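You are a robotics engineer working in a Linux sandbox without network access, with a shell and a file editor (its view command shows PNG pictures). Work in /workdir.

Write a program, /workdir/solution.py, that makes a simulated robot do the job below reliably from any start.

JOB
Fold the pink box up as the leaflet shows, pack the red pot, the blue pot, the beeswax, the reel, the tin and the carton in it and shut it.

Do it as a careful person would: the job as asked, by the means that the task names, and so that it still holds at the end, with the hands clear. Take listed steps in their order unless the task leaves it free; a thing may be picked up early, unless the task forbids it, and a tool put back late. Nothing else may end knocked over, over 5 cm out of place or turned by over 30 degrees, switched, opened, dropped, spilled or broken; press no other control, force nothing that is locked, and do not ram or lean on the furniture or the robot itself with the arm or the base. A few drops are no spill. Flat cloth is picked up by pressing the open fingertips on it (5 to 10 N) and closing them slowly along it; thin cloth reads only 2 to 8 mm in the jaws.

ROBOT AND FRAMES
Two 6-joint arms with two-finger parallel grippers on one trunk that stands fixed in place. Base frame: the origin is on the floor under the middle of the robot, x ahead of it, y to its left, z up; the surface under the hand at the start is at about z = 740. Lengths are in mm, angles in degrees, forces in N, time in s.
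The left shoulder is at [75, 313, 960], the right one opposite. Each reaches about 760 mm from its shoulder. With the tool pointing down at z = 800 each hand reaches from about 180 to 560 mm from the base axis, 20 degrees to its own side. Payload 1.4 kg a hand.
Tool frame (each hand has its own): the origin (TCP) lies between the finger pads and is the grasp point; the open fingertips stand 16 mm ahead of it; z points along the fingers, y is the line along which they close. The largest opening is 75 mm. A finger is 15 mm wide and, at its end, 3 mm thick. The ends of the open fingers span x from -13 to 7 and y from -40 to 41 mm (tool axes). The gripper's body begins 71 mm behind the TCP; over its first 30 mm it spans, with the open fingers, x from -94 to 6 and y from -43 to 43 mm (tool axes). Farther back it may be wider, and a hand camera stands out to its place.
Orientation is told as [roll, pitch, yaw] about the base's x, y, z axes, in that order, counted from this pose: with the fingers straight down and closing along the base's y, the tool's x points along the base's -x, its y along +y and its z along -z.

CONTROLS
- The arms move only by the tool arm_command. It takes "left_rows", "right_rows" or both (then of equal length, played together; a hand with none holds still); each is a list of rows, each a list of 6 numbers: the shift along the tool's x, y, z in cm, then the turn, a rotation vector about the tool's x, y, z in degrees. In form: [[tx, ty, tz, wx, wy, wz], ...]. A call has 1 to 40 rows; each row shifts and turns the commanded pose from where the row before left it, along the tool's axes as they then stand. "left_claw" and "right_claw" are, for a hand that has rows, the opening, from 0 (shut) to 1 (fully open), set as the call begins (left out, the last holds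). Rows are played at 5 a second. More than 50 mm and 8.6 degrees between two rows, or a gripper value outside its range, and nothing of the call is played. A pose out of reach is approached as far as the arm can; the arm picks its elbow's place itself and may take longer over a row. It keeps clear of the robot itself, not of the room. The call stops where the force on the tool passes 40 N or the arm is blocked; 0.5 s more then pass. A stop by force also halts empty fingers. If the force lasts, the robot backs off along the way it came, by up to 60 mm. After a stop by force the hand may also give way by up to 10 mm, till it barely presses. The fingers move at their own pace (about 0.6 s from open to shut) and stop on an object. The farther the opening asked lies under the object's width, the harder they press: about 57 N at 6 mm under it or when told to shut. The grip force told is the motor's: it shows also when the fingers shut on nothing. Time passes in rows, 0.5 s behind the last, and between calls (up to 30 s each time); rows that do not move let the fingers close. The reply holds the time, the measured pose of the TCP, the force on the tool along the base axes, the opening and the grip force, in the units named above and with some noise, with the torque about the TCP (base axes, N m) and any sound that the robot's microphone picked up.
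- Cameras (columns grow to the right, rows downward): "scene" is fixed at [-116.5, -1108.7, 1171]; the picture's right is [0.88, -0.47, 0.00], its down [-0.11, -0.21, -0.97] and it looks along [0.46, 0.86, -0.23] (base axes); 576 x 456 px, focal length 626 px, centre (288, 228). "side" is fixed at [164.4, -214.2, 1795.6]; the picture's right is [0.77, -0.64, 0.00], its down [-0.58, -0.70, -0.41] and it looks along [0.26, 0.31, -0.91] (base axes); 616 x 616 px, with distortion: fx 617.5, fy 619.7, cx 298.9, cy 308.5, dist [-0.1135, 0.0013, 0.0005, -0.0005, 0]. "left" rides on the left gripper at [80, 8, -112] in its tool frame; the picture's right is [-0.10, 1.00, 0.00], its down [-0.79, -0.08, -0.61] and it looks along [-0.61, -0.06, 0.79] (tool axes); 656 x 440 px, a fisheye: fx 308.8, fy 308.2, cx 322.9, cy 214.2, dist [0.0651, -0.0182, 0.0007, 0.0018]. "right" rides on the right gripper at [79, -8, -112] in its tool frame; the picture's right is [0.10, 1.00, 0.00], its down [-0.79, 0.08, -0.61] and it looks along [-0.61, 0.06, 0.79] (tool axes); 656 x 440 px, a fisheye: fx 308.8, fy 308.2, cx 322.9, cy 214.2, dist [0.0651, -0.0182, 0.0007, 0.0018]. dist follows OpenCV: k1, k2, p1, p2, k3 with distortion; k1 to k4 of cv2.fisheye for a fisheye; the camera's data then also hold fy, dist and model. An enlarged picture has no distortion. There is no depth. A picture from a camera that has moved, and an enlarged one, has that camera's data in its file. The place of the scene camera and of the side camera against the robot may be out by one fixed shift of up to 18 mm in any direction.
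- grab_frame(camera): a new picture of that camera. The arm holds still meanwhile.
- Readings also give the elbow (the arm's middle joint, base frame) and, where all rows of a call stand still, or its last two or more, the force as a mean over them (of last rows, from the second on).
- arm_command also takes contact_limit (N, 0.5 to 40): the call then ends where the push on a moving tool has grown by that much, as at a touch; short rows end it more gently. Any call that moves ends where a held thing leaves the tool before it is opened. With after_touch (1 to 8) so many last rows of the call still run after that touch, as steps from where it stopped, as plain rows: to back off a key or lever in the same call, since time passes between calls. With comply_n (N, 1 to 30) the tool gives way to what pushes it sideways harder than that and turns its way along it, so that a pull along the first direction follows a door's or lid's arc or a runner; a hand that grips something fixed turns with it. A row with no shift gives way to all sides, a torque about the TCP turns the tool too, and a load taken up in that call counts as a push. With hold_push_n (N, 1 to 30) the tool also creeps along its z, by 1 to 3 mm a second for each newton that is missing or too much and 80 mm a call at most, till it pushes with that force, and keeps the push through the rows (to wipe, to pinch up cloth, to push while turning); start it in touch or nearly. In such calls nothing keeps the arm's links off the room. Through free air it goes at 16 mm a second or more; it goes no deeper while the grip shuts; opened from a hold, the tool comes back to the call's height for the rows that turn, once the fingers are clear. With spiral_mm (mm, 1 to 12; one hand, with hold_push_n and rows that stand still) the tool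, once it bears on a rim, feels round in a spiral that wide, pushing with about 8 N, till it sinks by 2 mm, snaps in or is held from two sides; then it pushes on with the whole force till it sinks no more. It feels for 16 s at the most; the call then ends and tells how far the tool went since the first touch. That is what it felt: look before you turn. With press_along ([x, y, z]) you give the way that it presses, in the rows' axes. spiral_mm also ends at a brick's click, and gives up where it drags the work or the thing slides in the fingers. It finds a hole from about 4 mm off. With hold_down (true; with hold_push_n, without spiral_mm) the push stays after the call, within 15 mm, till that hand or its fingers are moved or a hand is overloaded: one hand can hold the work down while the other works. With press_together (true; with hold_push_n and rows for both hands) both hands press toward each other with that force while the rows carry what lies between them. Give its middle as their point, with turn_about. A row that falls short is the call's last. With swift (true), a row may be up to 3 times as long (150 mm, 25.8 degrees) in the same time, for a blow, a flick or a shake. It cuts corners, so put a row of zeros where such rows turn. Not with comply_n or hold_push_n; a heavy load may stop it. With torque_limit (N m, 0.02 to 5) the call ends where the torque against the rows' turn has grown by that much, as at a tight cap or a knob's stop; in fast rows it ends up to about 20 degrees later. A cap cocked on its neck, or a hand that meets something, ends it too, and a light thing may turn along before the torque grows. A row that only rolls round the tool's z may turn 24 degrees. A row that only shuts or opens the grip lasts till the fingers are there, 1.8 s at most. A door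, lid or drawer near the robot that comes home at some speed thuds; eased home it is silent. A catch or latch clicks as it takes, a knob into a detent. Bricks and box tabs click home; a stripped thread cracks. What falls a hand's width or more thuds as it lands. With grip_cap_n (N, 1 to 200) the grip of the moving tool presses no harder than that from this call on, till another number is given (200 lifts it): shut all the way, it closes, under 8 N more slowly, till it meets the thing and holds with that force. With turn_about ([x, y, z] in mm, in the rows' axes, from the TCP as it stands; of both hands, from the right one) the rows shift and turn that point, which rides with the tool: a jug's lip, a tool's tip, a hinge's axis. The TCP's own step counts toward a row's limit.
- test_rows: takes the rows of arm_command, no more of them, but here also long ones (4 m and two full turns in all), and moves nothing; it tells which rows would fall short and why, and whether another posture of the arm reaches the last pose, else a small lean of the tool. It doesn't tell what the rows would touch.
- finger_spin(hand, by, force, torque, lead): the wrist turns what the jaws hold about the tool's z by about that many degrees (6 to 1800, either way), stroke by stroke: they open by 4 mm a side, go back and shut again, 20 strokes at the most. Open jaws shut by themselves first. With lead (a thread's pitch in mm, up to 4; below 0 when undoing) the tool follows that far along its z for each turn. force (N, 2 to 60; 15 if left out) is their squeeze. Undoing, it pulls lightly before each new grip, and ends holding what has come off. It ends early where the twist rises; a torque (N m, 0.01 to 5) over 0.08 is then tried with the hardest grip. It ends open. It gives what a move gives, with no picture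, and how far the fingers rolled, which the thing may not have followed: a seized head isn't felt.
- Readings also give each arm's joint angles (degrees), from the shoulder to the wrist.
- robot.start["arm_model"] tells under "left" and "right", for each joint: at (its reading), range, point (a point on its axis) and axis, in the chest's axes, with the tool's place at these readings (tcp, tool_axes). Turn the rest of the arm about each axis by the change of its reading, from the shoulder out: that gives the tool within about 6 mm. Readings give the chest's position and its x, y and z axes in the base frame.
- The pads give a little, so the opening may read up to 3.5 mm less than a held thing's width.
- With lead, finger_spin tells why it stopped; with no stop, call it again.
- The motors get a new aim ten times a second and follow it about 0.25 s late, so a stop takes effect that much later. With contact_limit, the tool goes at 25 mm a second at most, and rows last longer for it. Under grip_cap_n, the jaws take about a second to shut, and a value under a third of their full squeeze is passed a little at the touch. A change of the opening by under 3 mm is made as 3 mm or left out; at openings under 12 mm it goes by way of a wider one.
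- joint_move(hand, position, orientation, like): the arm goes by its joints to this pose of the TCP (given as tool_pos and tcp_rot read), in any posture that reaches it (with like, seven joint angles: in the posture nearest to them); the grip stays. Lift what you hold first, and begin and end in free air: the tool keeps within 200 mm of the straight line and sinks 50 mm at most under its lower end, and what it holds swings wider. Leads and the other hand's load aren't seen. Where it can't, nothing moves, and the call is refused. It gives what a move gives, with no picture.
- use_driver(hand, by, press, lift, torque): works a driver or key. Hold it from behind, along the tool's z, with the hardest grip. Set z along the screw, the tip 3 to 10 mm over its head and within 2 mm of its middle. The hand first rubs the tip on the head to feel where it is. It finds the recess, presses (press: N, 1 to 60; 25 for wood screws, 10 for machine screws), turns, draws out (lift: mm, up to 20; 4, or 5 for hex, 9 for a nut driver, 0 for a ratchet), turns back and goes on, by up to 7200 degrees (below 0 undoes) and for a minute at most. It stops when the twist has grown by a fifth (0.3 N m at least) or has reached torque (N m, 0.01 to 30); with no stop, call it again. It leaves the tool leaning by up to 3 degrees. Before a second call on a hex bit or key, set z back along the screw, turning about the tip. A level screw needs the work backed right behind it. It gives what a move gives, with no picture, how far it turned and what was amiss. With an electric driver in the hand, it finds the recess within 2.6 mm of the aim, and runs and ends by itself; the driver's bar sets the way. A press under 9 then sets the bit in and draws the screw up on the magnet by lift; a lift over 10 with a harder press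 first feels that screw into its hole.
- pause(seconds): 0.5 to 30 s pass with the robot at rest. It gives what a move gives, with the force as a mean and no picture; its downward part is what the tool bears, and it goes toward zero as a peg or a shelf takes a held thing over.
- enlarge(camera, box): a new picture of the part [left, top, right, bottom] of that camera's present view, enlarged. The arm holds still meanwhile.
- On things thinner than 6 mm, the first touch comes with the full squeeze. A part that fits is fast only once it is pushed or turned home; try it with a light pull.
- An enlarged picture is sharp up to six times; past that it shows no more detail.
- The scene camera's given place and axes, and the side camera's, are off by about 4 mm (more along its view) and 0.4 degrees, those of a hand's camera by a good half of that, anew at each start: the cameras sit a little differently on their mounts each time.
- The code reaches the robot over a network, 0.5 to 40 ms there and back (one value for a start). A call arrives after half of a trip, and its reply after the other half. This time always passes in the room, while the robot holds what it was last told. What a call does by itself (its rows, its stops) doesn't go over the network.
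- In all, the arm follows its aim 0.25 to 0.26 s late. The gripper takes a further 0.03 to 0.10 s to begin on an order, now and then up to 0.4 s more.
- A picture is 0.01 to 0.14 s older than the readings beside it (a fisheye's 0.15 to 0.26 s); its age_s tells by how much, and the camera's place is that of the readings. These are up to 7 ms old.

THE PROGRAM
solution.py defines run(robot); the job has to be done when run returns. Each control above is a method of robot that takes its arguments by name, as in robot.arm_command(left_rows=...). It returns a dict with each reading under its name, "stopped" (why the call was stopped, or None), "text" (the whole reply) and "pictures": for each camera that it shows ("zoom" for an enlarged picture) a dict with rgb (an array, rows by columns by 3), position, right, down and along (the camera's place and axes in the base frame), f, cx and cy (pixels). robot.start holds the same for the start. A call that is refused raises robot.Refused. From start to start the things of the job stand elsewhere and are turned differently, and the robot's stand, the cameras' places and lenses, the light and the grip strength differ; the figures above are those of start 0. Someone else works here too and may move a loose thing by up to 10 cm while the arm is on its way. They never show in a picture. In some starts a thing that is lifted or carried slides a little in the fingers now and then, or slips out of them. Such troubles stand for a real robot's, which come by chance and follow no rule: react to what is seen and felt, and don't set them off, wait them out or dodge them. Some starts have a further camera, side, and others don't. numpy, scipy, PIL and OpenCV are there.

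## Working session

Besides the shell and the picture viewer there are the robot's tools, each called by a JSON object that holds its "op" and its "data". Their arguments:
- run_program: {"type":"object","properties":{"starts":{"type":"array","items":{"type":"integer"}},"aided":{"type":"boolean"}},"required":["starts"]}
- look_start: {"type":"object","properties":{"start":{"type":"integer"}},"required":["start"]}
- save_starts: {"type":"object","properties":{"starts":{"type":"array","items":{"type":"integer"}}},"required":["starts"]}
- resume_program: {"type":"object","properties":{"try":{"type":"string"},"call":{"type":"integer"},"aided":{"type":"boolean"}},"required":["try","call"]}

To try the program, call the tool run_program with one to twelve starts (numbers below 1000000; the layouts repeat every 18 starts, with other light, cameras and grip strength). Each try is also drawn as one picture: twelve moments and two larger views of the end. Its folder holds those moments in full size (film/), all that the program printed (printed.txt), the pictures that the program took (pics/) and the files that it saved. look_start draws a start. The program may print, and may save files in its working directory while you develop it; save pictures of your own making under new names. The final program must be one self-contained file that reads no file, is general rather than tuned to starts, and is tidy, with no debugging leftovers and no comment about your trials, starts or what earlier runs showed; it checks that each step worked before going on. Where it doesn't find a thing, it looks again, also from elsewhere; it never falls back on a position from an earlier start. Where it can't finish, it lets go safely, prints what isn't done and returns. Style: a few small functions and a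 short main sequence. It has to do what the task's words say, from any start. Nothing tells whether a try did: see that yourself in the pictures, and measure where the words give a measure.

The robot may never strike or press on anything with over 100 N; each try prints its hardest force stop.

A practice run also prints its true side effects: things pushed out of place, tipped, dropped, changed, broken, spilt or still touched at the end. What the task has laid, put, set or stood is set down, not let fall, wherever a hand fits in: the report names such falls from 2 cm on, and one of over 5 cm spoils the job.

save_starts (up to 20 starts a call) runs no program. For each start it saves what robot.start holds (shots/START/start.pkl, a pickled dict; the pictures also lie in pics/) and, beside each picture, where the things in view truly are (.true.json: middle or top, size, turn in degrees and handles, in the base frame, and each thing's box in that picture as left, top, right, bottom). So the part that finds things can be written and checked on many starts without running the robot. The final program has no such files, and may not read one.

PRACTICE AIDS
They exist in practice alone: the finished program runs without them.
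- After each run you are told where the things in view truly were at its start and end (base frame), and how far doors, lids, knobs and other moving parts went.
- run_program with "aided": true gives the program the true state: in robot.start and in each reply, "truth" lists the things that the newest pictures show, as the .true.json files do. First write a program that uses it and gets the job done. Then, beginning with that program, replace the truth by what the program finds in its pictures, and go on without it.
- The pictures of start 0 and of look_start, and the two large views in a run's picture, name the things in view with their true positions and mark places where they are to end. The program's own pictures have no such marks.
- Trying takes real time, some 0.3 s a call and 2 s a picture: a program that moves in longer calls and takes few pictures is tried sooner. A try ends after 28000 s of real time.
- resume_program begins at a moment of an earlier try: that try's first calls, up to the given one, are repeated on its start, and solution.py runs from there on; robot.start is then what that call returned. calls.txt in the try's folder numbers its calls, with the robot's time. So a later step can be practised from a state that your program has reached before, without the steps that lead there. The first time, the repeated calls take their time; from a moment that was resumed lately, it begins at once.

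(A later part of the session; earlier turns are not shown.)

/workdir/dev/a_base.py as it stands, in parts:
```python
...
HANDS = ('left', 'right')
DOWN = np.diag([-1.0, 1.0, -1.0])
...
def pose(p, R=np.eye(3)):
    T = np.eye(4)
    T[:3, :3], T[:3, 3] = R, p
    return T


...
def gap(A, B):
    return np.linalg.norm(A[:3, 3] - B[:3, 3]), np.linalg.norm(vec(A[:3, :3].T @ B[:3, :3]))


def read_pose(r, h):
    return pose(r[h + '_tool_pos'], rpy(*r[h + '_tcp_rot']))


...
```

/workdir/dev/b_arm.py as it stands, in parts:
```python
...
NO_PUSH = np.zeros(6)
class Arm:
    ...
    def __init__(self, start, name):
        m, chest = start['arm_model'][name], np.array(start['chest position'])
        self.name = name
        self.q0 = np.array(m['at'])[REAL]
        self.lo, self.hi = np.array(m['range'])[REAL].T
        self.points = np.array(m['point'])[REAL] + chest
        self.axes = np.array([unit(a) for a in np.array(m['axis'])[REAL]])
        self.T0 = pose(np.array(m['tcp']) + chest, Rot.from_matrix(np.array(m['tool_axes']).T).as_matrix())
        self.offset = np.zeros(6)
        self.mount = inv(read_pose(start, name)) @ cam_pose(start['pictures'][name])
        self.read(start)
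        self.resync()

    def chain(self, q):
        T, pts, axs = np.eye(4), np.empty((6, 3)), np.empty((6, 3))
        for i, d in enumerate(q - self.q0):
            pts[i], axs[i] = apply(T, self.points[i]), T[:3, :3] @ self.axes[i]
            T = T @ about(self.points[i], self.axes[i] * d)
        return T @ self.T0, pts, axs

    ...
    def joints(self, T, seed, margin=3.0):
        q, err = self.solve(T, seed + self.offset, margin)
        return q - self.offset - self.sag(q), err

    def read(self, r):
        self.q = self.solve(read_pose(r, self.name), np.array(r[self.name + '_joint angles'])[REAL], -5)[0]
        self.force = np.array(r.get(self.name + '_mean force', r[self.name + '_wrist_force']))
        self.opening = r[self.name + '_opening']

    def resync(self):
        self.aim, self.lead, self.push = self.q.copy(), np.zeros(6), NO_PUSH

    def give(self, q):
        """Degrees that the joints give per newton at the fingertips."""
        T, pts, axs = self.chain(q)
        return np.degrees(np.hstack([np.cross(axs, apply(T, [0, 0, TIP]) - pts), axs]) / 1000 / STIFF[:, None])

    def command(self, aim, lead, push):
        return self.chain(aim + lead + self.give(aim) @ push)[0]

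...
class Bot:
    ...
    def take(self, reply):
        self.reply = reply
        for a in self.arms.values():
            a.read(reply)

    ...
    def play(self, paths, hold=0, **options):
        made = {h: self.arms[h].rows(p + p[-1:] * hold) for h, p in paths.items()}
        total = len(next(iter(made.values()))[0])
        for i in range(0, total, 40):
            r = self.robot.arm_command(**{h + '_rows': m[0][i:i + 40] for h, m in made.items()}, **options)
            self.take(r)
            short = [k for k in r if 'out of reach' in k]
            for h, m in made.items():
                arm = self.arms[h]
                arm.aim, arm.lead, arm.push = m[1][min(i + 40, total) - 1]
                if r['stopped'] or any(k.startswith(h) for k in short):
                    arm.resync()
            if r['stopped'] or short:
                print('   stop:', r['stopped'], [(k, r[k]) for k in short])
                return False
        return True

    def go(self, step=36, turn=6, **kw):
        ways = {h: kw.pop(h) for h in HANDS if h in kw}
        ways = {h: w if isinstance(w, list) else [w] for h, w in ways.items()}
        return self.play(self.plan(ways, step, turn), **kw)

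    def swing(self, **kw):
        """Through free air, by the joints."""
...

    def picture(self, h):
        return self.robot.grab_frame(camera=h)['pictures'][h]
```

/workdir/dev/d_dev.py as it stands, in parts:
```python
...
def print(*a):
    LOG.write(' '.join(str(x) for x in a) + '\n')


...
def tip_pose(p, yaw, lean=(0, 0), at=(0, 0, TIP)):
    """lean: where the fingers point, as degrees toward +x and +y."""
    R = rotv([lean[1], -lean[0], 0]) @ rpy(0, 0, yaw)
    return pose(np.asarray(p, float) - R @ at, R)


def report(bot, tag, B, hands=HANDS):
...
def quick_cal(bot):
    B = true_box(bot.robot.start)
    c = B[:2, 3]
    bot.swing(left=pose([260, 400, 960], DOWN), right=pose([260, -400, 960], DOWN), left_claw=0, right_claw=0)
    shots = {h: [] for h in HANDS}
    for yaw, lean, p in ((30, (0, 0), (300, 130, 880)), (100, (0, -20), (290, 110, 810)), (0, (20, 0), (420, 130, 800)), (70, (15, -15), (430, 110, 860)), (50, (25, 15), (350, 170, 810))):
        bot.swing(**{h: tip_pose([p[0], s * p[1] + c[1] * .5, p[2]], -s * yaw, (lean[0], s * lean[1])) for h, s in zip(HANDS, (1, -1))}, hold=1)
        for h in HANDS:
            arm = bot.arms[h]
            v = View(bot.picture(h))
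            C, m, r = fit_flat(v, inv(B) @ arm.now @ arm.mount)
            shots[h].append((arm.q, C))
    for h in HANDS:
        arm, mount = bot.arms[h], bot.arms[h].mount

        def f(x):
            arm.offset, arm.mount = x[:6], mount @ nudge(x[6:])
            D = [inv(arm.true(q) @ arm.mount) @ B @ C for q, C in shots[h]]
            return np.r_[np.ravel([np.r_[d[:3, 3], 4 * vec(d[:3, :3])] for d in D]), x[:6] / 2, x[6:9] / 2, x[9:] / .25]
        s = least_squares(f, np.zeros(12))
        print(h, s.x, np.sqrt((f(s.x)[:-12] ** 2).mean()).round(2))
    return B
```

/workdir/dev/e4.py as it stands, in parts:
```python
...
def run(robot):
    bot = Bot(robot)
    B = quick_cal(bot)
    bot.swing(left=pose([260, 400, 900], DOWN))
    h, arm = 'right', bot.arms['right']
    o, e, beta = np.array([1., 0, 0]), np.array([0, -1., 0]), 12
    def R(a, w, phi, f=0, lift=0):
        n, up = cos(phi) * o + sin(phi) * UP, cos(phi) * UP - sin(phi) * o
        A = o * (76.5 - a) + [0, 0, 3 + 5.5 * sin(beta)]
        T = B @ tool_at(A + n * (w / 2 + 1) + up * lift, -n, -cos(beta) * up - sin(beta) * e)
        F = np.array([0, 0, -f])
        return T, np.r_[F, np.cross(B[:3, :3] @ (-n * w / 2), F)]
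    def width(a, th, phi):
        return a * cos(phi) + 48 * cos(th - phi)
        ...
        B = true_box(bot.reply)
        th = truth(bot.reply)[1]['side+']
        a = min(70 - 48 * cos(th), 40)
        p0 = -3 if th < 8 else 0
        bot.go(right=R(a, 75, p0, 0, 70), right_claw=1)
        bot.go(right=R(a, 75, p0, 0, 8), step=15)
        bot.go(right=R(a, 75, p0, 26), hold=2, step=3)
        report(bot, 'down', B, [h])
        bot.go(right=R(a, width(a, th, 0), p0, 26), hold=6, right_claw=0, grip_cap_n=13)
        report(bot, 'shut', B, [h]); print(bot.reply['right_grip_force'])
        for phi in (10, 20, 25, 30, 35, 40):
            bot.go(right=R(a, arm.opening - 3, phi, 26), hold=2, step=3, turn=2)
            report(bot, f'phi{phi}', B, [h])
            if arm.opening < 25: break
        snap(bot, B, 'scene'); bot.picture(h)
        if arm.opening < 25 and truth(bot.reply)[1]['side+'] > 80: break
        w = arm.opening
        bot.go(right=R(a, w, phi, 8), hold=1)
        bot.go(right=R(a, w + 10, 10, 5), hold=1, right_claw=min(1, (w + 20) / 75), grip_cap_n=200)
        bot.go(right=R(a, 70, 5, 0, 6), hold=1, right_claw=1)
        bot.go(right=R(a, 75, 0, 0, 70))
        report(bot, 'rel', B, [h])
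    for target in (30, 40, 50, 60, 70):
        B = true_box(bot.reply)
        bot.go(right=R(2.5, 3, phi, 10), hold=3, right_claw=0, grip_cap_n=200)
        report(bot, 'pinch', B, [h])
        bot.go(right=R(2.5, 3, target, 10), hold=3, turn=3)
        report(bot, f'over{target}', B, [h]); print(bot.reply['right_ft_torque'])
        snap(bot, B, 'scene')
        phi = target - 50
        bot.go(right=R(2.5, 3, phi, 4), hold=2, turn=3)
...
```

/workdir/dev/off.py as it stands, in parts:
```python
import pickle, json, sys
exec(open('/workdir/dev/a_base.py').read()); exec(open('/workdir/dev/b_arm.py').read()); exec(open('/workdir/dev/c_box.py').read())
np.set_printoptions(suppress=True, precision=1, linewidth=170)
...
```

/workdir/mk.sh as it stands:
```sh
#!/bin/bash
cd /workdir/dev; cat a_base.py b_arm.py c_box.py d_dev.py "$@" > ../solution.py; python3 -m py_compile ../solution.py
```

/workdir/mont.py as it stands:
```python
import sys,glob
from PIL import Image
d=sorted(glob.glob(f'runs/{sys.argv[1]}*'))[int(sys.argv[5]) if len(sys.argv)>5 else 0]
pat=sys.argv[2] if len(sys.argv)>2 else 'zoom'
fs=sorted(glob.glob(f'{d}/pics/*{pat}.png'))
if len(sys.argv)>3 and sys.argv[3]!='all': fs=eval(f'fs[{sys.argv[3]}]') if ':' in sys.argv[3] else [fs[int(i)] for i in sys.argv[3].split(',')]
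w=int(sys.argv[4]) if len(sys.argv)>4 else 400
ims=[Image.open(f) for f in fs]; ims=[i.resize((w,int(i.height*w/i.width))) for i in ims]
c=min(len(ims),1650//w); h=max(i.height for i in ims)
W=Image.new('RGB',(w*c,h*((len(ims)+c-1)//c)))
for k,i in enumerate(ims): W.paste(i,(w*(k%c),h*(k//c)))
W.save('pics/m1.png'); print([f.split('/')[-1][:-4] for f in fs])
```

{"op": "run_program", "data": {"starts": [0], "aided": true}}

```text
start 0: the program crashed; ended at 127 s after 71 calls; force stops 0; side effects: kit box is still touched; kit box right side is still touched; picture: runs/012_start0/film.png
truly, at the start (base frame, mm): pink box middle [386.0, -24.0, 741.0], turned 5.0 degrees; red pot middle [537.0, 235.0, 751.0], turned -177.0 degrees; pink box inside top [386.0, -22.0, 743.0], turned 5.0 degrees; blue pot middle [512.0, 352.0, 751.0], turned 20.0 degrees; beeswax middle [591.0, -194.0, 749.0], turned 19.0 degrees; reel middle [608.0, 58.0, 750.0], turned 126.0 degrees; tin middle [535.0, 51.0, 749.0], turned -180.0 degrees; carton middle [607.0, -77.0, 750.0], turned 64.0 degrees; purple t-shirt middle [447.0, 669.0, 765.0], its own corners (two of the hem, then the upper outer ends) [[380.0, 667.0, 742.0], [446.0, 644.0, 767.0], [424.0, 749.0, 741.0], [426.0, 591.0, 741.0]], the middle of its top edge [517.0, 741.0, 741.0], 20% lying open; teal peg bar middle [436.0, -528.0, 753.0], turned -87.0 degrees; pink peg bar middle [486.0, -532.0, 753.0], turned 88.0 degrees; pink box lid flap middle [360.0, 277.0, 741.0], turned to 0.0 degrees (shut 90.0, open 0.0); pink peg bar middle [536.0, -528.0, 753.0], turned -89.0 degrees; pink box inner wall middle [400.0, -183.0, 741.0], turned to 0.0 degrees (shut 90.0, open 0.0); pink box left front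 ear middle [295.0, -139.0, 741.0], turned to -0.0 degrees (shut 90.0, open 0.0); pink box wall top middle [398.0, -156.0, 741.0], turned to -0.0 degrees (shut 90.0, open 0.0)
truly, at the end (base frame, mm): pink box middle [342.0, -10.0, 741.0], turned 1.0 degrees; red pot middle [537.0, 235.0, 751.0], turned -177.0 degrees; pink box inside top [342.0, -8.0, 743.0], turned 1.0 degrees; blue pot middle [512.0, 352.0, 751.0], turned 20.0 degrees; beeswax middle [591.0, -194.0, 749.0], turned 19.0 degrees; reel middle [608.0, 58.0, 750.0], turned 126.0 degrees; tin middle [535.0, 51.0, 749.0], turned -180.0 degrees; carton middle [607.0, -77.0, 750.0], turned 64.0 degrees; pink box right side middle [442.0, -9.0, 745.0], turned to 7.9 degrees (shut 90.0, open 0.0); pink box right front ear middle [443.0, -116.0, 745.0], turned to 0.4 degrees (shut 90.0, open 0.0); pink box front wall middle [343.0, -115.0, 742.0], turned to 0.3 degrees (shut 90.0, open 0.0); pink box right back ear middle [441.0, 97.0, 745.0], turned to 0.6 degrees (shut 90.0, open 0.0); pink box wall top middle [343.0, -143.0, 742.0], turned to -0.1 degrees (shut 90.0, open 0.0); pink box back wall middle [341.0, 96.0, 741.0], turned to 0.0 degrees (shut 90.0, open 0.0); pink box inner wall middle [343.0, -170.0, 742.0], turned to -0.0 degrees (shut 90.0, open 0.0); pink box left side middle [241.0, -10.0, 742.0], turned to 0.2 degrees (shut 90.0, open 0.0)
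truly, parts that move: pink box lid flap turns from 90 (shut) to 0 (open) degrees: 0 at the start, 0 to 0 on the way, 0 at the end; pink box inner wall turns from 90 (shut) to 0 (open) degrees: 0 at the start, 0 to 0 on the way, -0 at the end; pink box left front ear turns from 90 (shut) to 0 (open) degrees: -0 at the start, -0 to -0 on the way, -0 at the end; pink box wall top turns from 90 (shut) to 0 (open) degrees: -0 at the start, -0.1 to -0 on the way, -0.1 at the end; pink box left lid wing turns from 90 (shut) to 0 (open) degrees: 0 at the start, 0 to 0 on the way, 0 at the end; pink box lid turns from 90 (shut) to 0 (open) degrees: 0 at the start, 0 to 0 on the way, 0 at the end; pink box left back ear turns from 90 (shut) to 0 (open) degrees: 0 at the start, 0 to 0 on the way, 0 at the end; pink box back wall turns from 90 (shut) to 0 (open) degrees: -0 at the start, -0 to 2 on the way, 0 at the end
Traceback (most recent call last):
  File "solution.py", line 544, in run
    bot.go(right=R(2.5, 3, phi, 0, 5), hold=4, right_claw=.1)
    ~~~~~~^^^^^^^^^^^^^^^^^^^^^^^^^^^^^^^^^^^^^^^^^^^^^^^^^^^
  File "solution.py", line 246, in go
    return self.play(self.plan(ways, step, turn), **kw)
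                     ~~~~~~~~~^^^^^^^^^^^^^^^^^^
  File "solution.py", line 223, in plan
    raise Failed(f'the {h} hand does not reach {B[:3, 3].round()} ({err:.0f}, {q.round()})')
<run_path>.Failed: the right hand does not reach [428. -18. 745.] (228, [ 28.  97.  10.  86.  48. -79.])
```

```bash
cd /workdir && cat runs/012*/log.txt | cut -c1-200; python3 mont.py 012
```

```text
left [-0.6  0.7 -1.   1.6  0.5  1.2 -0.8 -1.2 -1.7  0.2 -0.1 -0.1] 0.7
right [-0.3 -0.5  0.7 -0.9 -1.1 -2.5 -0.4 -1.1 -0.2  0.2  0.  -0. ] 0.47
down       t=30 | r tip [88.5 -2.4 -4.4] d [-4.5 -2.4 -6.5] F [  7.1   0.8 -29.9] L [  3.4   1.  -25.1] o74 | (386.0, -24.0, 741.0, 5.0, 0) {}
   stop: stopped in row 1 (right hand): the arm was blocked (hand on something outside); the commanded pose is now the measured one []
shut       t=31 | r tip [91.9 -1.5  4.6] d [0. 0. 0.] F [-3.9 -2.3 -2.8] L [0. 0. 0.] o70 | (385.0, -24.0, 741.0, 5.0, 0) {}
0.1
phi10      t=36 | r tip [68.7 -3.3 -0.8] d [-19.6  -3.3 -10.9] F [  2.7  -1.4 -29.4] L [  4.8   0.5 -25.6] o0 | (385.0, -23.0, 741.0, 4.0, 0) {'side+': 1}
rel        t=42 | r tip [89.8 -0.5 63.4] d [ -3.2  -0.5 -10.8] F [5.5 2.3 0.7] L [-0.7 -0.4  3.9] o75 | (373.0, -22.0, 741.0, 3.0, 0) {'side+': 1}
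   stop: stopped in row 20 (right hand): the arm was blocked (hand on something outside); the commanded pose is now the measured one []
down       t=49 | r tip [89.9 -1.9  4.4] d [0. 0. 0.] F [  4.2  -0.8 -32.8] L [0. 0. 0.] o75 | (372.0, -22.0, 741.0, 3.0, 0) {'side+': 1}
shut       t=55 | r tip [91.4 -3.1 -1. ] d [ 0.9 -3.2 -3.3] F [ -1.6  -1.1 -30.4] L [  2.6   0.4 -24. ] o59 | (370.0, -21.0, 741.0, 3.0, 0) {'side+': 1}
8.5
phi10      t=57 | r tip [84.2 -2.9  1.8] d [ 1.1 -2.9 -7.4] F [ -2.   -0.5 -28.9] L [  0.8  -0.3 -20.9] o58 | (370.0, -21.0, 741.0, 3.0, 0) {'side+': 18}
phi20      t=59 | r tip [80.  -4.5  5.5] d [-1.3 -4.5 -8.5] F [ -1.1  -0.2 -29.1] L [ -0.3  -0.3 -20.5] o56 | (370.0, -21.0, 741.0, 3.0, 0) {'side+': 32}
phi25      t=60 | r tip [78.3 -4.9  7.2] d [-1.2 -5.  -8.6] F [ -0.5  -0.3 -29.3] L [ -1.   -0.4 -20.2] o56 | (370.0, -21.0, 741.0, 3.0, 0) {'side+': 38}
   stop: stopped in row 5 (right hand): the arm was blocked (hand on something outside); the commanded pose is now the measured one []
phi30      t=63 | r tip [88.1 -2.  20.5] d [0. 0. 0.] F [ -1.    0.2 -27.4] L [0. 0. 0.] o48 | (371.0, -21.0, 741.0, 3.0, 0) {'side+': 18}
   stop: stopped in row 20 (right hand): the arm was blocked (hand on something outside); the commanded pose is now the measured one []
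phi35      t=68 | r tip [70.4 -4.3  6.4] d [0. 0. 0.] F [ -2.5  -1.1 -21.9] L [0. 0. 0.] o0 | (372.0, -22.0, 741.0, 3.0, 0) {'side+': 18}
rel        t=74 | r tip [85.5 -2.1 64.8] d [-7.4 -2.1 -9.3] F [5.3 3.6 0.1] L [ 1.8  0.5 -0.9] o75 | (351.0, -18.0, 741.0, 1.0, 0) {'side+': 14}
down       t=81 | r tip [81.3 -9.6 -4. ] d [-10.3  -9.7  -8.2] F [  0.4  -1.7 -32.3] L [  4.1   1.6 -25.2] o75 | (351.0, -18.0, 741.0, 1.0, 0) {}
shut       t=83 | r tip [83.  -8.5  0.4] d [-6.1 -8.5 -3.7] F [  0.1  -1.4 -29.4] L [  3.9   1.8 -26.9] o73 | (351.0, -18.0, 741.0, 1.0, 0) {}
8.1
phi10      t=85 | r tip [69.  -9.5  3. ] d [-19.7  -9.5  -7.4] F [ -0.4  -0.9 -29.1] L [  5.9   0.8 -24.6] o47 | (351.0, -18.0, 741.0, 1.0, 0) {'side+': 8}
phi20      t=87 | r tip [ 47.5 -12.5  -2.2] d [-27.3 -12.5 -14.2] F [  1.6  -1.4 -28.1] L [  5.    0.7 -23.8] o10 | (352.0, -18.0, 741.0, 1.0, 0) {'side+': 8}
rel        t=94 | r tip [86.5 -0.9 68.5] d [-5.  -0.9 -5.6] F [ 4.   2.5 -0.3] L [ 1.6  0.6 -1.7] o74 | (349.0, -17.0, 741.0, 1.0, 0) {'side+': 8}
   stop: stopped in row 20 (right hand): the arm was blocked (hand on something outside); the commanded pose is now the measured one []
down       t=101 | r tip [85.7 -3.3  6.8] d [0. 0. 0.] F [  5.7  -0.9 -31.7] L [0. 0. 0.] o74 | (349.0, -17.0, 746.0, 1.0, 4) {'side+': 4, 'bear+': 1, 'back': 1}
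shut       t=106 | r tip [92.1 -4.9 -3.9] d [ 2.  -4.9 -6.1] F [  4.2   0.5 -29.8] L [  1.8   1.  -23.8] o37 | (345.0, -14.0, 742.0, 0.0, 1) {'side+': 1, 'bear+': 1}
8.5
phi10      t=109 | r tip [71.2 -5.8 -2.2] d [-0.6 -5.9 -9.4] F [  0.1  -0.5 -27.4] L [ -1.1  -0.3 -20.7] o0 | (346.0, -14.0, 744.0, 0.0, 2) {'side+': 3, 'bear+': 1, 'front': 1}
rel        t=116 | r tip [89.3 -2.1 63. ] d [ -3.2  -2.2 -11.2] F [5.8 4.  0.7] L [-0.2 -0.3  3.3] o75 | (333.0, -11.0, 741.0, -2.0, 0) {'side+': 8, 'bear+': 1}
pinch      t=118 | r tip [ 73.3 -13.7   3.8] d [ -3.2 -13.8  -0.8] F [ -0.3   0.4 -16.7] L [  0.7   2.1 -11.5] o0 | (333.0, -11.0, 741.0, -2.0, 0) {'side+': 8, 'bear+': 1}
over30     t=121 | r tip [ 72.5 -14.6   3.4] d [ -3.7 -14.6  -2. ] F [  2.5   1.1 -16.1] L [  2.1   2.3 -13.9] o0 | (333.0, -11.0, 741.0, -2.0, 0) {'side+': 8, 'bear+': 1}
[-0.03, -0.04, -0.04]
[-0.05, -0.03, 0.01]
rest       t=127 | r tip [70.  -7.4 13.7] d [-9.1 -7.4  2.9] F [ 3.4  2.4 -3.2] L [ 1.   0.9 -2.3] o38 | (342.0, -10.0, 741.0, 1.0, 0) {'side+': 8, 'bear+': 1}
['028_zoom', '048_zoom', '063_zoom', '077_zoom', '087_zoom']
```

```bash
cd /workdir && cat > dev/e5.py <<'EOF'

def run(robot):
    bot = Bot(robot)
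    arm = bot.arms['right']
    for p, lean in (([330, -250, 740], (0, 0)), ([480, -150, 740], (0, 10)), ([330, -250, 740], (0, 30))):
        T = tip_pose(p, 60, lean)
        up = pose([0, 0, 60]) @ T
        bot.swing(right=up, right_claw=0)
        bot.go(right=T, step=10)
        for f in range(10, 42, 2):
            ok = bot.go(right=(T, [0, 0, -f]), hold=3)
            C = arm.command(arm.aim, arm.lead, arm.push)
            print(f, np.array(gap(C, read_pose(bot.reply, 'right'))), arm.force, arm.aim + arm.give(arm.aim) @ arm.push - arm.q)
            if not ok:
                print(bot.reply['text'])
                break
        print(robot.test_rows(right_rows=[[0, 0, -5, 0, 0, 0]]))
        bot.go(right=up, hold=2)
        print('after', arm.q - arm.aim)
        T = pose([0, 0, 10]) @ up
        q = arm.joints(T, arm.aim)[0]
        C = arm.chain(q)[0]
        e = Rot.from_matrix(C[:3, :3] @ DOWN).as_euler('xyz', degrees=True)
        r = robot.joint_move(hand='right', position=[float(x) for x in C[:3, 3]], orientation=[float(x) for x in e])
        print(r['text'])
        bot.take(r)
        arm.aim, arm.lead, arm.push = q, np.zeros(6), NO_PUSH
        print('jm', arm.q - arm.aim)
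        for d in ([0, 0, 30], [30, 0, 0], [-30, 0, 0], [0, 0, 0]):
            bot.go(right=pose(d) @ T, hold=2)
            print('then', arm.q - arm.aim)
EOF
./mk.sh e5.py
```

```text
(no output)
```

{"op": "run_program", "data": {"starts": [0]}}

```text
start 0: the program ran to its end; ended at 94 s after 66 calls; force stops 2, the hardest at 41 N; side effects: none; picture: runs/013_start0/film.png
truly, at the start (base frame, mm): pink box middle [386.0, -24.0, 741.0], turned 5.0 degrees; red pot middle [537.0, 235.0, 751.0], turned -177.0 degrees; pink box inside top [386.0, -22.0, 743.0], turned 5.0 degrees; blue pot middle [512.0, 352.0, 751.0], turned 20.0 degrees; beeswax middle [591.0, -194.0, 749.0], turned 19.0 degrees; reel middle [608.0, 58.0, 750.0], turned 126.0 degrees; tin middle [535.0, 51.0, 749.0], turned -180.0 degrees; carton middle [607.0, -77.0, 750.0], turned 64.0 degrees; purple t-shirt middle [447.0, 669.0, 765.0], its own corners (two of the hem, then the upper outer ends) [[380.0, 667.0, 742.0], [446.0, 644.0, 767.0], [424.0, 749.0, 741.0], [426.0, 591.0, 741.0]], the middle of its top edge [517.0, 741.0, 741.0], 20% lying open; teal peg bar middle [436.0, -528.0, 753.0], turned -87.0 degrees; pink peg bar middle [486.0, -532.0, 753.0], turned 88.0 degrees; pink box lid flap middle [360.0, 277.0, 741.0], turned to 0.0 degrees (shut 90.0, open 0.0); pink peg bar middle [536.0, -528.0, 753.0], turned -89.0 degrees; pink box inner wall middle [400.0, -183.0, 741.0], turned to 0.0 degrees (shut 90.0, open 0.0); pink box left front ear middle [295.0, -139.0, 741.0], turned to -0.0 degrees (shut 90.0, open 0.0); pink box wall top middle [398.0, -156.0, 741.0], turned to -0.0 degrees (shut 90.0, open 0.0)
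truly, at the end (base frame, mm): pink box middle [386.0, -24.0, 741.0], turned 5.0 degrees; red pot middle [537.0, 235.0, 751.0], turned -177.0 degrees; pink box inside top [386.0, -22.0, 743.0], turned 5.0 degrees; blue pot middle [512.0, 352.0, 751.0], turned 20.0 degrees; beeswax middle [591.0, -194.0, 749.0], turned 19.0 degrees; reel middle [608.0, 58.0, 750.0], turned 126.0 degrees; tin middle [535.0, 51.0, 749.0], turned -180.0 degrees; carton middle [607.0, -77.0, 750.0], turned 64.0 degrees; pink box inner wall middle [400.0, -183.0, 741.0], turned to -0.0 degrees (shut 90.0, open 0.0); pink box wall top middle [398.0, -156.0, 741.0], turned to -0.0 degrees (shut 90.0, open 0.0); pink box left front ear middle [295.0, -139.0, 742.0], turned to 0.0 degrees (shut 90.0, open 0.0); pink box front wall middle [395.0, -129.0, 741.0], turned to -0.0 degrees (shut 90.0, open 0.0); pink box right front ear middle [496.0, -122.0, 742.0], turned to -0.0 degrees (shut 90.0, open 0.0); pink box left side middle [286.0, -32.0, 741.0], turned to 0.0 degrees (shut 90.0, open 0.0); purple t-shirt middle [447.0, 669.0, 765.0], its own corners (two of the hem, then the upper outer ends) [[380.0, 667.0, 742.0], [446.0, 644.0, 767.0], [424.0, 749.0, 741.0], [426.0, 591.0, 741.0]], the middle of its top edge [517.0, 741.0, 741.0], 20% lying open; teal peg bar middle [436.0, -528.0, 753.0], turned -87.0 degrees
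truly, parts that move: pink box lid flap turns from 90 (shut) to 0 (open) degrees: 0 at the start, 0 to 0 on the way, 0 at the end; pink box inner wall turns from 90 (shut) to 0 (open) degrees: 0 at the start, 0 to 0 on the way, -0 at the end; pink box left front ear turns from 90 (shut) to 0 (open) degrees: -0 at the start, -0 to -0 on the way, 0 at the end; pink box wall top turns from 90 (shut) to 0 (open) degrees: -0 at the start, -0 to -0 on the way, -0 at the end; pink box front wall turns from 90 (shut) to 0 (open) degrees: -0 at the start, -0 to -0 on the way, -0 at the end; pink box right front ear turns from 90 (shut) to 0 (open) degrees: -0 at the start, -0.4 to -0 on the way, -0 at the end; pink box left side turns from 90 (shut) to 0 (open) degrees: -0 at the start, -0 to -0 on the way, 0 at the end; pink box right side turns from 90 (shut) to 0 (open) degrees: -0 at the start, -0 to 0.5 on the way, 0.2 at the end
```

```bash
cd /workdir && cat runs/013*/log.txt | cut -c1-700
```

```text
10 [20.9  2.5] [ 1.   1.  16.4] [-0.2  2.2  0.6 -1.9 -1.1  0.1]
12 [24.   2.8] [ 0.7  0.8 17.5] [-0.2  2.6  0.9 -2.3 -1.4  0.1]
14 [27.   3.2] [-0.3  0.6 20.1] [-0.2  3.   1.  -2.6 -1.7  0.1]
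16 [30.1  3.6] [ 0.1  0.8 22. ] [-0.1  3.4  1.2 -2.9 -2.   0.2]
18 [33.1  4. ] [-0.6  0.3 23.5] [-0.2  3.7  1.5 -3.3 -2.4  0.1]
20 [36.1  4.4] [-0.7  0.9 25.7] [-0.1  4.1  1.7 -3.7 -2.6  0.2]
22 [39.   4.8] [ 0.3  0.6 27.8] [-0.2  4.5  1.9 -4.  -2.9  0.2]
24 [40.3  5. ] [-0.3  0.7 29.6] [-0.3  4.7  2.  -4.3 -3.2  0.1]
26 [41.4  5.2] [ 0.1  0.8 30.1] [-0.3  4.9  2.  -4.6 -3.6  0.1]
28 [43.5  5.5] [ 0.   0.7 31.5] [-0.2  5.1  2.2 -4.9 -3.8  0.2]
30 [46.2  5.9] [-0.6  0.7 33.6] [-0.4  5.6  2.4 -5.3 -4.2  0.1]
32 [49.4  6.3] [ 0.2  1.  35.9] [-0.2  5.9  2.6 -5.6 -4.5  0.1]
34 [52.4  6.7] [-0.1  1.1 37.7] [-0.2  6.3  2.8 -5.9 -4.9  0.2]
   stop: stopped in row 4 (right hand): the force on the tool passed its limit at 41 N (the readings are from after the stop); the commanded pose is now the measured one []
36 [0. 0.] [ 0.1  1.6 41.4] [0. 0. 0. 0. 0. 0.]
time_s: 26.4
left_tool_pos: [306.7, 550.3, 953.3]
left_tcp_rot: [1.0, -0.1, 0.2]
left_wrist_force: [-0.4, 0.3, -0.8]
left_mean force: [-0.17, -0.3, 0.2]
left_ft_torque: [0.0, 0.03, 0.0]
left_opening: 75.0
left_grip_force: 0.0
left_joint angles: [-40.5, 24.3, 0.0, 81.1, 73.9, 90.7, -40.2]
left_elbow: [157.9, 383.0, 1201.0]
right_tool_pos: [320.3, -253.3, 756.2]
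right_tcp_rot: [1.0, 1.9, 60.4]
right_wrist_force: [1.4, -0.5, 2.2]
right_mean force: [0.06, 1.56, 41.37]
right_ft_torque: [0.0, 0.03, 0.0]
right_opening: 0.0
right_grip_force: 0.6
right_joint angles: [17.1, 28.5, 0.0, 126.7, 26.9, 90.5, -43.3]
right_elbow: [199.0, -257.1, 1192.1]
right joints allow a turn about the tool's z of: [170.0, -70.0]
chest position: [-0.0, -0.0, 960.0]
chest axes: [[1.0, 0.0, 0.0], [0.0, 1.0, 0.0], [0.0, 0.0, 1.0]]
stops so far: 1, the hardest at 41 N
stopped in row 4 (right hand): the force on the tool passed its limit at 41 N (the readings are from after the stop); the commanded pose is now the measured one
{'stopped': None, 'text': 'every row is in reach', 'every row is in reach': '', 'pictures': {}}
after [-0.1  0.3  0.5 -1.5 -1.1 -0.1]
time_s: 28.5
left_tool_pos: [306.7, 550.3, 953.3]
left_tcp_rot: [1.0, -0.1, 0.2]
left_wrist_force: [0.2, -0.4, -0.2]
left_ft_torque: [0.0, -0.02, -0.03]
left_opening: 75.0
left_grip_force: 0.1
left_joint angles: [-40.5, 24.3, 0.0, 81.1, 73.9, 90.7, -40.2]
left_elbow: [157.9, 383.0, 1201.0]
right_tool_pos: [326.0, -250.4, 821.1]
right_tcp_rot: [0.7, 0.4, 60.1]
right_wrist_force: [0.2, -0.9, -1.8]
right_ft_torque: [0.02, 0.01, 0.03]
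right_opening: 0.0
right_grip_force: 0.1
right_joint angles: [16.8, 18.0, 0.0, 122.2, 40.5, 89.8, -43.3]
right_elbow: [157.0, -271.0, 1211.0]
chest position: [-0.0, -0.0, 960.0]
chest axes: [[1.0, 0.0, 0.0], [0.0, 1.0, 0.0], [0.0, 0.0, 1.0]]
stops so far: 1, the hardest at 41 N
jm [ 0.   0.6  0.7 -0.5 -0.3 -0.1]
then [ 0.2 -0.1 -0.1  0.  -0.2 -0.1]
then [ 0.2  0.2 -0.1 -0.2 -0.2  0.1]
then [ 0.1  0.1 -0.3  0.1 -0.2  0.2]
then [ 0.1  0.7 -0.6  0.2 -0.2 -0.1]
10 [47.3  4.9] [-2.6 -1.5 14.1] [ 0.   3.6  1.7 -1.5  0.2 -0.4]
12 [54.3  5.7] [-0.6 -0.6 16.2] [ 0.1  4.3  2.  -1.6  0.2 -0.4]
14 [61.3  6.5] [ 1.6 -0.2 19.3] [ 0.   5.   2.4 -1.9  0.2 -0.5]
16 [68.3  7.3] [-0.9 -1.  21.3] [ 0.   5.7  2.6 -2.   0.2 -0.5]
18 [75.5  8.1] [-0.1 -0.6 23.4] [-0.   6.3  3.  -2.2  0.1 -0.6]
20 [82.3  8.8] [-0.6 -0.4 24.9] [-0.   7.   3.3 -2.4  0.2 -0.6]
22 [88.5  9.5] [-0.9 -0.9 27.4] [ 0.   7.6  3.6 -2.7  0.2 -0.6]
24 [93.4  9.9] [ 0.2 -0.4 28.9] [-0.   8.1  3.9 -3.   0.2 -0.7]
26 [97.  10.4] [ 1.4 -0.1 30.3] [-0.   8.5  4.  -3.   0.2 -0.8]
28 [103.8  11.2] [ 1.5  0.2 32.6] [-0.   9.1  4.2 -3.1  0.2 -0.8]
   stop: stopped in row 4 (right hand): the arm was blocked (hand on something outside); the commanded pose is now the measured one []
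30 [0. 0.] [ 1.4  0.  35.4] [0. 0. 0. 0. 0. 0.]
time_s: 54.2
left_tool_pos: [306.7, 550.4, 953.3]
left_tcp_rot: [1.0, -0.1, 0.2]
left_wrist_force: [0.2, 0.9, 0.2]
left_mean force: [0.2, -0.12, 0.0]
left_ft_torque: [0.01, 0.0, -0.01]
left_opening: 75.0
left_grip_force: 0.1
left_joint angles: [-40.5, 24.3, 0.0, 81.1, 73.9, 90.7, -40.2]
left_elbow: [157.9, 383.0, 1201.0]
right_tool_pos: [478.6, -153.3, 758.5]
right_tcp_rot: [5.3, -8.4, 59.2]
right_wrist_force: [1.7, -0.8, 4.2]
right_mean force: [1.45, 0.01, 35.42]
right_ft_torque: [0.0, -0.02, -0.01]
right_opening: 0.0
right_grip_force: 0.1
right_joint angles: [19.4, 55.1, 0.0, 74.1, 47.7, 80.6, -40.0]
right_elbow: [283.0, -221.0, 1111.2]
right joints allow a turn about the tool's z of: [160.0, -70.0]
chest position: [-0.1, -0.0, 960.0]
chest axes: [[1.0, 0.0, 0.0001], [0.0, 1.0, 0.0], [-0.0001, 0.0, 1.0]]
stops so far: 2, the hardest at 41 N
stopped in row 4 (right hand): the arm was blocked (hand on something outside); the commanded pose is now the measured one
{'stopped': None, 'text': 'every row is in reach', 'every row is in reach': '', 'pictures': {}}
after [-0.   0.8  0.8 -0.2  0.  -0.2]
time_s: 56.3
left_tool_pos: [306.7, 550.4, 953.3]
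left_tcp_rot: [1.0, -0.1, 0.2]
left_wrist_force: [-0.4, -0.4, 0.4]
left_ft_torque: [0.02, 0.01, 0.02]
left_opening: 75.0
left_grip_force: 0.1
left_joint angles: [-40.5, 24.3, 0.0, 81.1, 73.9, 90.7, -40.2]
left_elbow: [157.9, 383.0, 1201.0]
right_tool_pos: [476.8, -154.7, 815.8]
right_tcp_rot: [5.8, -7.8, 59.6]
right_wrist_force: [-0.5, -0.2, -0.8]
right_ft_torque: [0.01, -0.02, -0.04]
right_opening: 0.0
right_grip_force: 0.1
right_joint angles: [19.3, 50.3, 0.0, 69.4, 58.2, 80.6, -40.5]
right_elbow: [270.0, -225.9, 1129.1]
chest position: [-0.0, -0.0, 960.0]
chest axes: [[1.0, 0.0, 0.0], [0.0, 1.0, 0.0], [0.0, 0.0, 1.0]]
stops so far: 2, the hardest at 41 N
jm [-0.1  1.   0.6 -0.4 -0.  -0.2]
then [-0.1  0.2 -0.7  0.6 -0.  -0.2]
then [ 0.2  0.4 -0.6  0.4  0.1 -0.1]
then [ 0.   0.7 -1.5  0.6 -0.1 -0.1]
then [ 0.   0.7 -0.9  0.3 -0.1  0.1]
10 [23.9  3.5] [ 0.9 -1.7 16.8] [ 0.5  2.   1.  -2.2  3.4 -0. ]
12 [27.4  4.3] [ 0.9 -2.7 19.4] [ 0.5  2.4  1.2 -2.3  4.  -0.3]
14 [30.9  5. ] [ 1.2 -2.5 20.8] [ 0.5  2.9  1.2 -2.3  4.6 -0.6]
16 [34.5  5.6] [-1.4 -1.5 22.2] [ 0.6  3.2  1.5 -2.7  5.3 -0.6]
18 [38.1  6.3] [ 0.2 -2.3 24. ] [ 0.6  3.6  1.7 -3.   5.9 -0.7]
20 [41.2  6.9] [ 0.4 -1.9 26.5] [ 0.5  3.9  1.9 -3.2  6.4 -0.8]
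22 [44.   7.5] [-0.5 -1.6 28.4] [ 0.5  4.4  1.9 -3.4  7.  -1.1]
24 [46.8  8.1] [ 0.2 -1.5 29.4] [ 0.5  4.5  2.2 -3.8  7.6 -1.1]
26 [48.   8.7] [ 0.6 -1.1 30.7] [ 0.6  4.7  2.1 -3.9  8.2 -1.2]
28 [51.1  9.2] [ 0.1 -2.5 32.5] [ 0.5  5.   2.3 -4.1  8.7 -1.3]
30 [54.2  9.9] [-0.6 -1.3 33.6] [ 0.6  5.4  2.5 -4.3  9.3 -1.4]
32 [57.7 10.5] [-0.5 -1.5 36. ] [ 0.6  5.7  2.7 -4.6  9.9 -1.6]
34 [61.1 11.2] [ 0.8 -1.7 38. ] [ 0.6  6.1  2.9 -4.9 10.5 -1.7]
   stop: stopped in row 3 (right hand): the force on the tool passed its limit at 40 N (the readings are from after the stop); the commanded pose is now the measured one []
36 [0. 0.] [-0.1 -1.2  4.8] [0. 0. 0. 0. 0. 0.]
time_s: 86.6
left_tool_pos: [306.7, 550.4, 953.3]
left_tcp_rot: [1.0, -0.1, 0.2]
left_wrist_force: [0.6, -0.1, 0.3]
left_ft_torque: [-0.02, 0.0, 0.0]
left_opening: 75.0
left_grip_force: 0.0
left_joint angles: [-40.5, 24.3, 0.0, 81.1, 73.9, 90.7, -40.2]
left_elbow: [157.9, 383.0, 1201.0]
right_tool_pos: [324.3, -257.0, 755.3]
right_tcp_rot: [18.4, -26.4, 54.5]
right_wrist_force: [-0.1, -1.2, 4.8]
right_ft_torque: [-0.02, -0.01, 0.01]
right_opening: 0.0
right_grip_force: 0.1
right_joint angles: [-2.5, 27.8, 0.0, 129.6, 25.0, 58.3, -62.0]
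right_elbow: [202.9, -305.9, 1193.9]
right joints allow a turn about the tool's z of: [190.0, -50.0]
chest position: [-0.0, -0.0, 960.0]
chest axes: [[1.0, 0.0, 0.0], [0.0, 1.0, 0.0], [0.0, 0.0, 1.0]]
stops so far: 3, the hardest at 41 N
stopped in row 3 (right hand): the force on the tool passed its limit at 40 N (the readings are from after the stop); the commanded pose is now the measured one
{'stopped': None, 'text': 'every row is in reach', 'every row is in reach': '', 'pictures': {}}
after [ 0.7  0.2  0.5 -0.6  1.1  0.2]
time_s: 88.7
left_tool_pos: [306.7, 550.4, 953.3]
left_tcp_rot: [1.0, -0.1, 0.2]
left_wrist_force: [1.0, -0.1, 0.4]
left_ft_torque: [-0.03, 0.01, 0.01]
left_opening: 75.0
left_grip_force: 0.1
left_joint angles: [-40.5, 24.3, 0.0, 81.1, 73.9, 90.7, -40.2]
left_elbow: [157.9, 383.0, 1201.0]
right_tool_pos: [326.3, -257.5, 819.4]
right_tcp_rot: [16.4, -24.9, 56.5]
right_wrist_force: [0.1, 0.4, -1.2]
right_ft_torque: [-0.06, -0.05, 0.01]
right_opening: 0.0
right_grip_force: 0.0
right_joint angles: [-1.2, 16.4, 0.0, 125.8, 39.3, 60.5, -61.7]
right_elbow: [154.2, -302.0, 1213.1]
chest position: [-0.0, -0.0, 960.0]
chest axes: [[1.0, 0.0, 0.0], [0.0, 1.0, 0.0], [0.0, 0.0, 1.0]]
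stops so far: 3, the hardest at 41 N
jm [ 0.4  0.5  0.6 -0.5  0.6  0.1]
then [ 0.1 -0.4 -0.1 -0.1  0.4  0. ]
then [ 0.1  0.1  0.1 -0.1  0.3  0.1]
then [ 0.1  0.2 -0.3  0.2  0.4  0.2]
then [ 0.2  0.4  0.1 -0.1  0.3  0.2]
```

```bash
cd /workdir && python3 - <<'EOF'
s=open('dev/b_arm.py').read()
s=s.replace("""        self.read(start)
        self.resync()
""","""        self.read(start)
        self.resync()
        self.adrift = True
""")
s=s.replace("""                    arm.resync()
            if r""","""                    arm.resync()
                    arm.adrift = True
            if r""")
s=s.replace("""    def picture(self, h):""","""    def anchor(self, h):
        \"\"\"In free air, make the robot's own command the one that is known here.\"\"\"
        arm = self.arms[h]
        if arm.adrift:
            T = arm.chain(arm.aim)[0]
            turn = Rot.from_matrix(T[:3, :3] @ DOWN).as_euler('xyz', degrees=True)
            self.take(self.robot.joint_move(hand=h, position=T[:3, 3].tolist(), orientation=turn.tolist()))
            arm.lead, arm.push, arm.adrift = np.zeros(6), NO_PUSH, False

    def picture(self, h):""")
open('dev/b_arm.py','w').write(s)
s=open('dev/d_dev.py').read()
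s=s.replace("    shots = {h: [] for h in HANDS}\n","    shots = {h: [] for h in HANDS}\n    bot.anchor('left'); bot.anchor('right')\n")
open('dev/d_dev.py','w').write(s)
s=open('dev/e4.py').read()
s=s.replace("+ [0, 0, 3 + 5.5","+ [0, -40, 3 + 5.5").replace("np.array([0, -1., 0]), 12","np.array([0, -1., 0]), 0").replace(", 26)",", 20)").replace("grip_cap_n=13","grip_cap_n=12")
s=s.replace("        report(bot, 'rel', B, [h])\n","        report(bot, 'rel', B, [h]); bot.anchor(h)\n    else: return\n")
open('dev/e4.py','w').write(s)
EOF
./mk.sh e4.py
```

```text
(no output)
```

{"op": "run_program", "data": {"starts": [4], "aided": true}}

```text
start 4: the program ran to its end; ended at 252 s after 108 calls; force stops 0; side effects: kit box right side is still touched; picture: runs/014_start4/film.png
truly, at the start (base frame, mm): pink box middle [369.0, -75.0, 741.0], turned -10.0 degrees; red pot middle [560.0, 60.0, 751.0], turned -143.0 degrees; pink box inside top [369.0, -74.0, 743.0], turned -10.0 degrees; blue pot middle [561.0, -37.0, 751.0], turned -4.0 degrees; beeswax middle [541.0, -313.0, 749.0], turned 22.0 degrees; reel middle [577.0, 238.0, 750.0], turned 22.0 degrees; tin middle [576.0, -145.0, 749.0], turned -73.0 degrees; carton middle [666.0, -89.0, 750.0], turned -138.0 degrees; pink box left back ear middle [288.0, 45.0, 741.0], turned to 0.0 degrees (shut 90.0, open 0.0); pink box left lid wing middle [316.0, 146.0, 741.0], turned to 0.0 degrees (shut 90.0, open 0.0); pink box back wall middle [387.0, 29.0, 741.0], turned to -0.0 degrees (shut 90.0, open 0.0); pink box lid middle [405.0, 128.0, 741.0], turned to 0.0 degrees (shut 90.0, open 0.0); pink box left side middle [270.0, -58.0, 741.0], turned to -0.0 degrees (shut 90.0,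 open 0.0); pink box lid flap middle [421.0, 222.0, 741.0], turned to 0.0 degrees (shut 90.0, open 0.0); pink box right lid wing middle [494.0, 115.0, 741.0], turned to 0.0 degrees (shut 90.0, open 0.0); pink box right back ear middle [486.0, 11.0, 741.0], turned to 0.0 degrees (shut 90.0, open 0.0)
truly, at the end (base frame, mm): pink box middle [308.0, -34.0, 741.0], turned -12.0 degrees; red pot middle [560.0, 60.0, 751.0], turned -143.0 degrees; pink box inside top [308.0, -32.0, 743.0], turned -12.0 degrees; blue pot middle [561.0, -37.0, 751.0], turned -4.0 degrees; beeswax middle [541.0, -313.0, 749.0], turned 22.0 degrees; reel middle [577.0, 238.0, 750.0], turned 22.0 degrees; tin middle [576.0, -145.0, 749.0], turned -73.0 degrees; carton middle [666.0, -89.0, 750.0], turned -138.0 degrees; pink box right front ear middle [367.0, -156.0, 765.0], turned to -2.8 degrees (shut 90.0, open 0.0); pink box right side middle [387.0, -50.0, 765.0], turned to 79.0 degrees (shut 90.0, open 0.0); pink box front wall middle [286.0, -138.0, 742.0], turned to 0.4 degrees (shut 90.0, open 0.0); pink box wall top middle [281.0, -164.0, 742.0], turned to -0.1 degrees (shut 90.0, open 0.0); pink box inner wall middle [275.0, -191.0, 742.0], turned to -0.0 degrees (shut 90.0, open 0.0); pink box right back ear middle [409.0, 52.0, 765.0], turned to -2.8 degrees (shut 90.0, open 0.0); pink box back wall middle [329.0, 70.0, 741.0], turned to 0.0 degrees (shut 90.0, open 0.0); pink box left front ear middle [187.0, -119.0, 742.0], turned to 0.1 degrees (shut 90.0, open 0.0)
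truly, parts that move: pink box left back ear turns from 90 (shut) to 0 (open) degrees: 0 at the start, 0 to 0 on the way, 0 at the end; pink box left lid wing turns from 90 (shut) to 0 (open) degrees: 0 at the start, 0 to 0 on the way, 0 at the end; pink box back wall turns from 90 (shut) to 0 (open) degrees: -0 at the start, -1.3 to 0.1 on the way, 0 at the end; pink box lid turns from 90 (shut) to 0 (open) degrees: 0 at the start, 0 to 0 on the way, 0 at the end; pink box left side turns from 90 (shut) to 0 (open) degrees: -0 at the start, -0 to 0.2 on the way, 0.2 at the end; pink box lid flap turns from 90 (shut) to 0 (open) degrees: 0 at the start, 0 to 0 on the way, 0 at the end; pink box right lid wing turns from 90 (shut) to 0 (open) degrees: 0 at the start, 0 to 0 on the way, 0 at the end; pink box right back ear turns from 90 (shut) to 0 (open) degrees: 0 at the start, -15.7 to 0 on the way, -2.8 at the end
```

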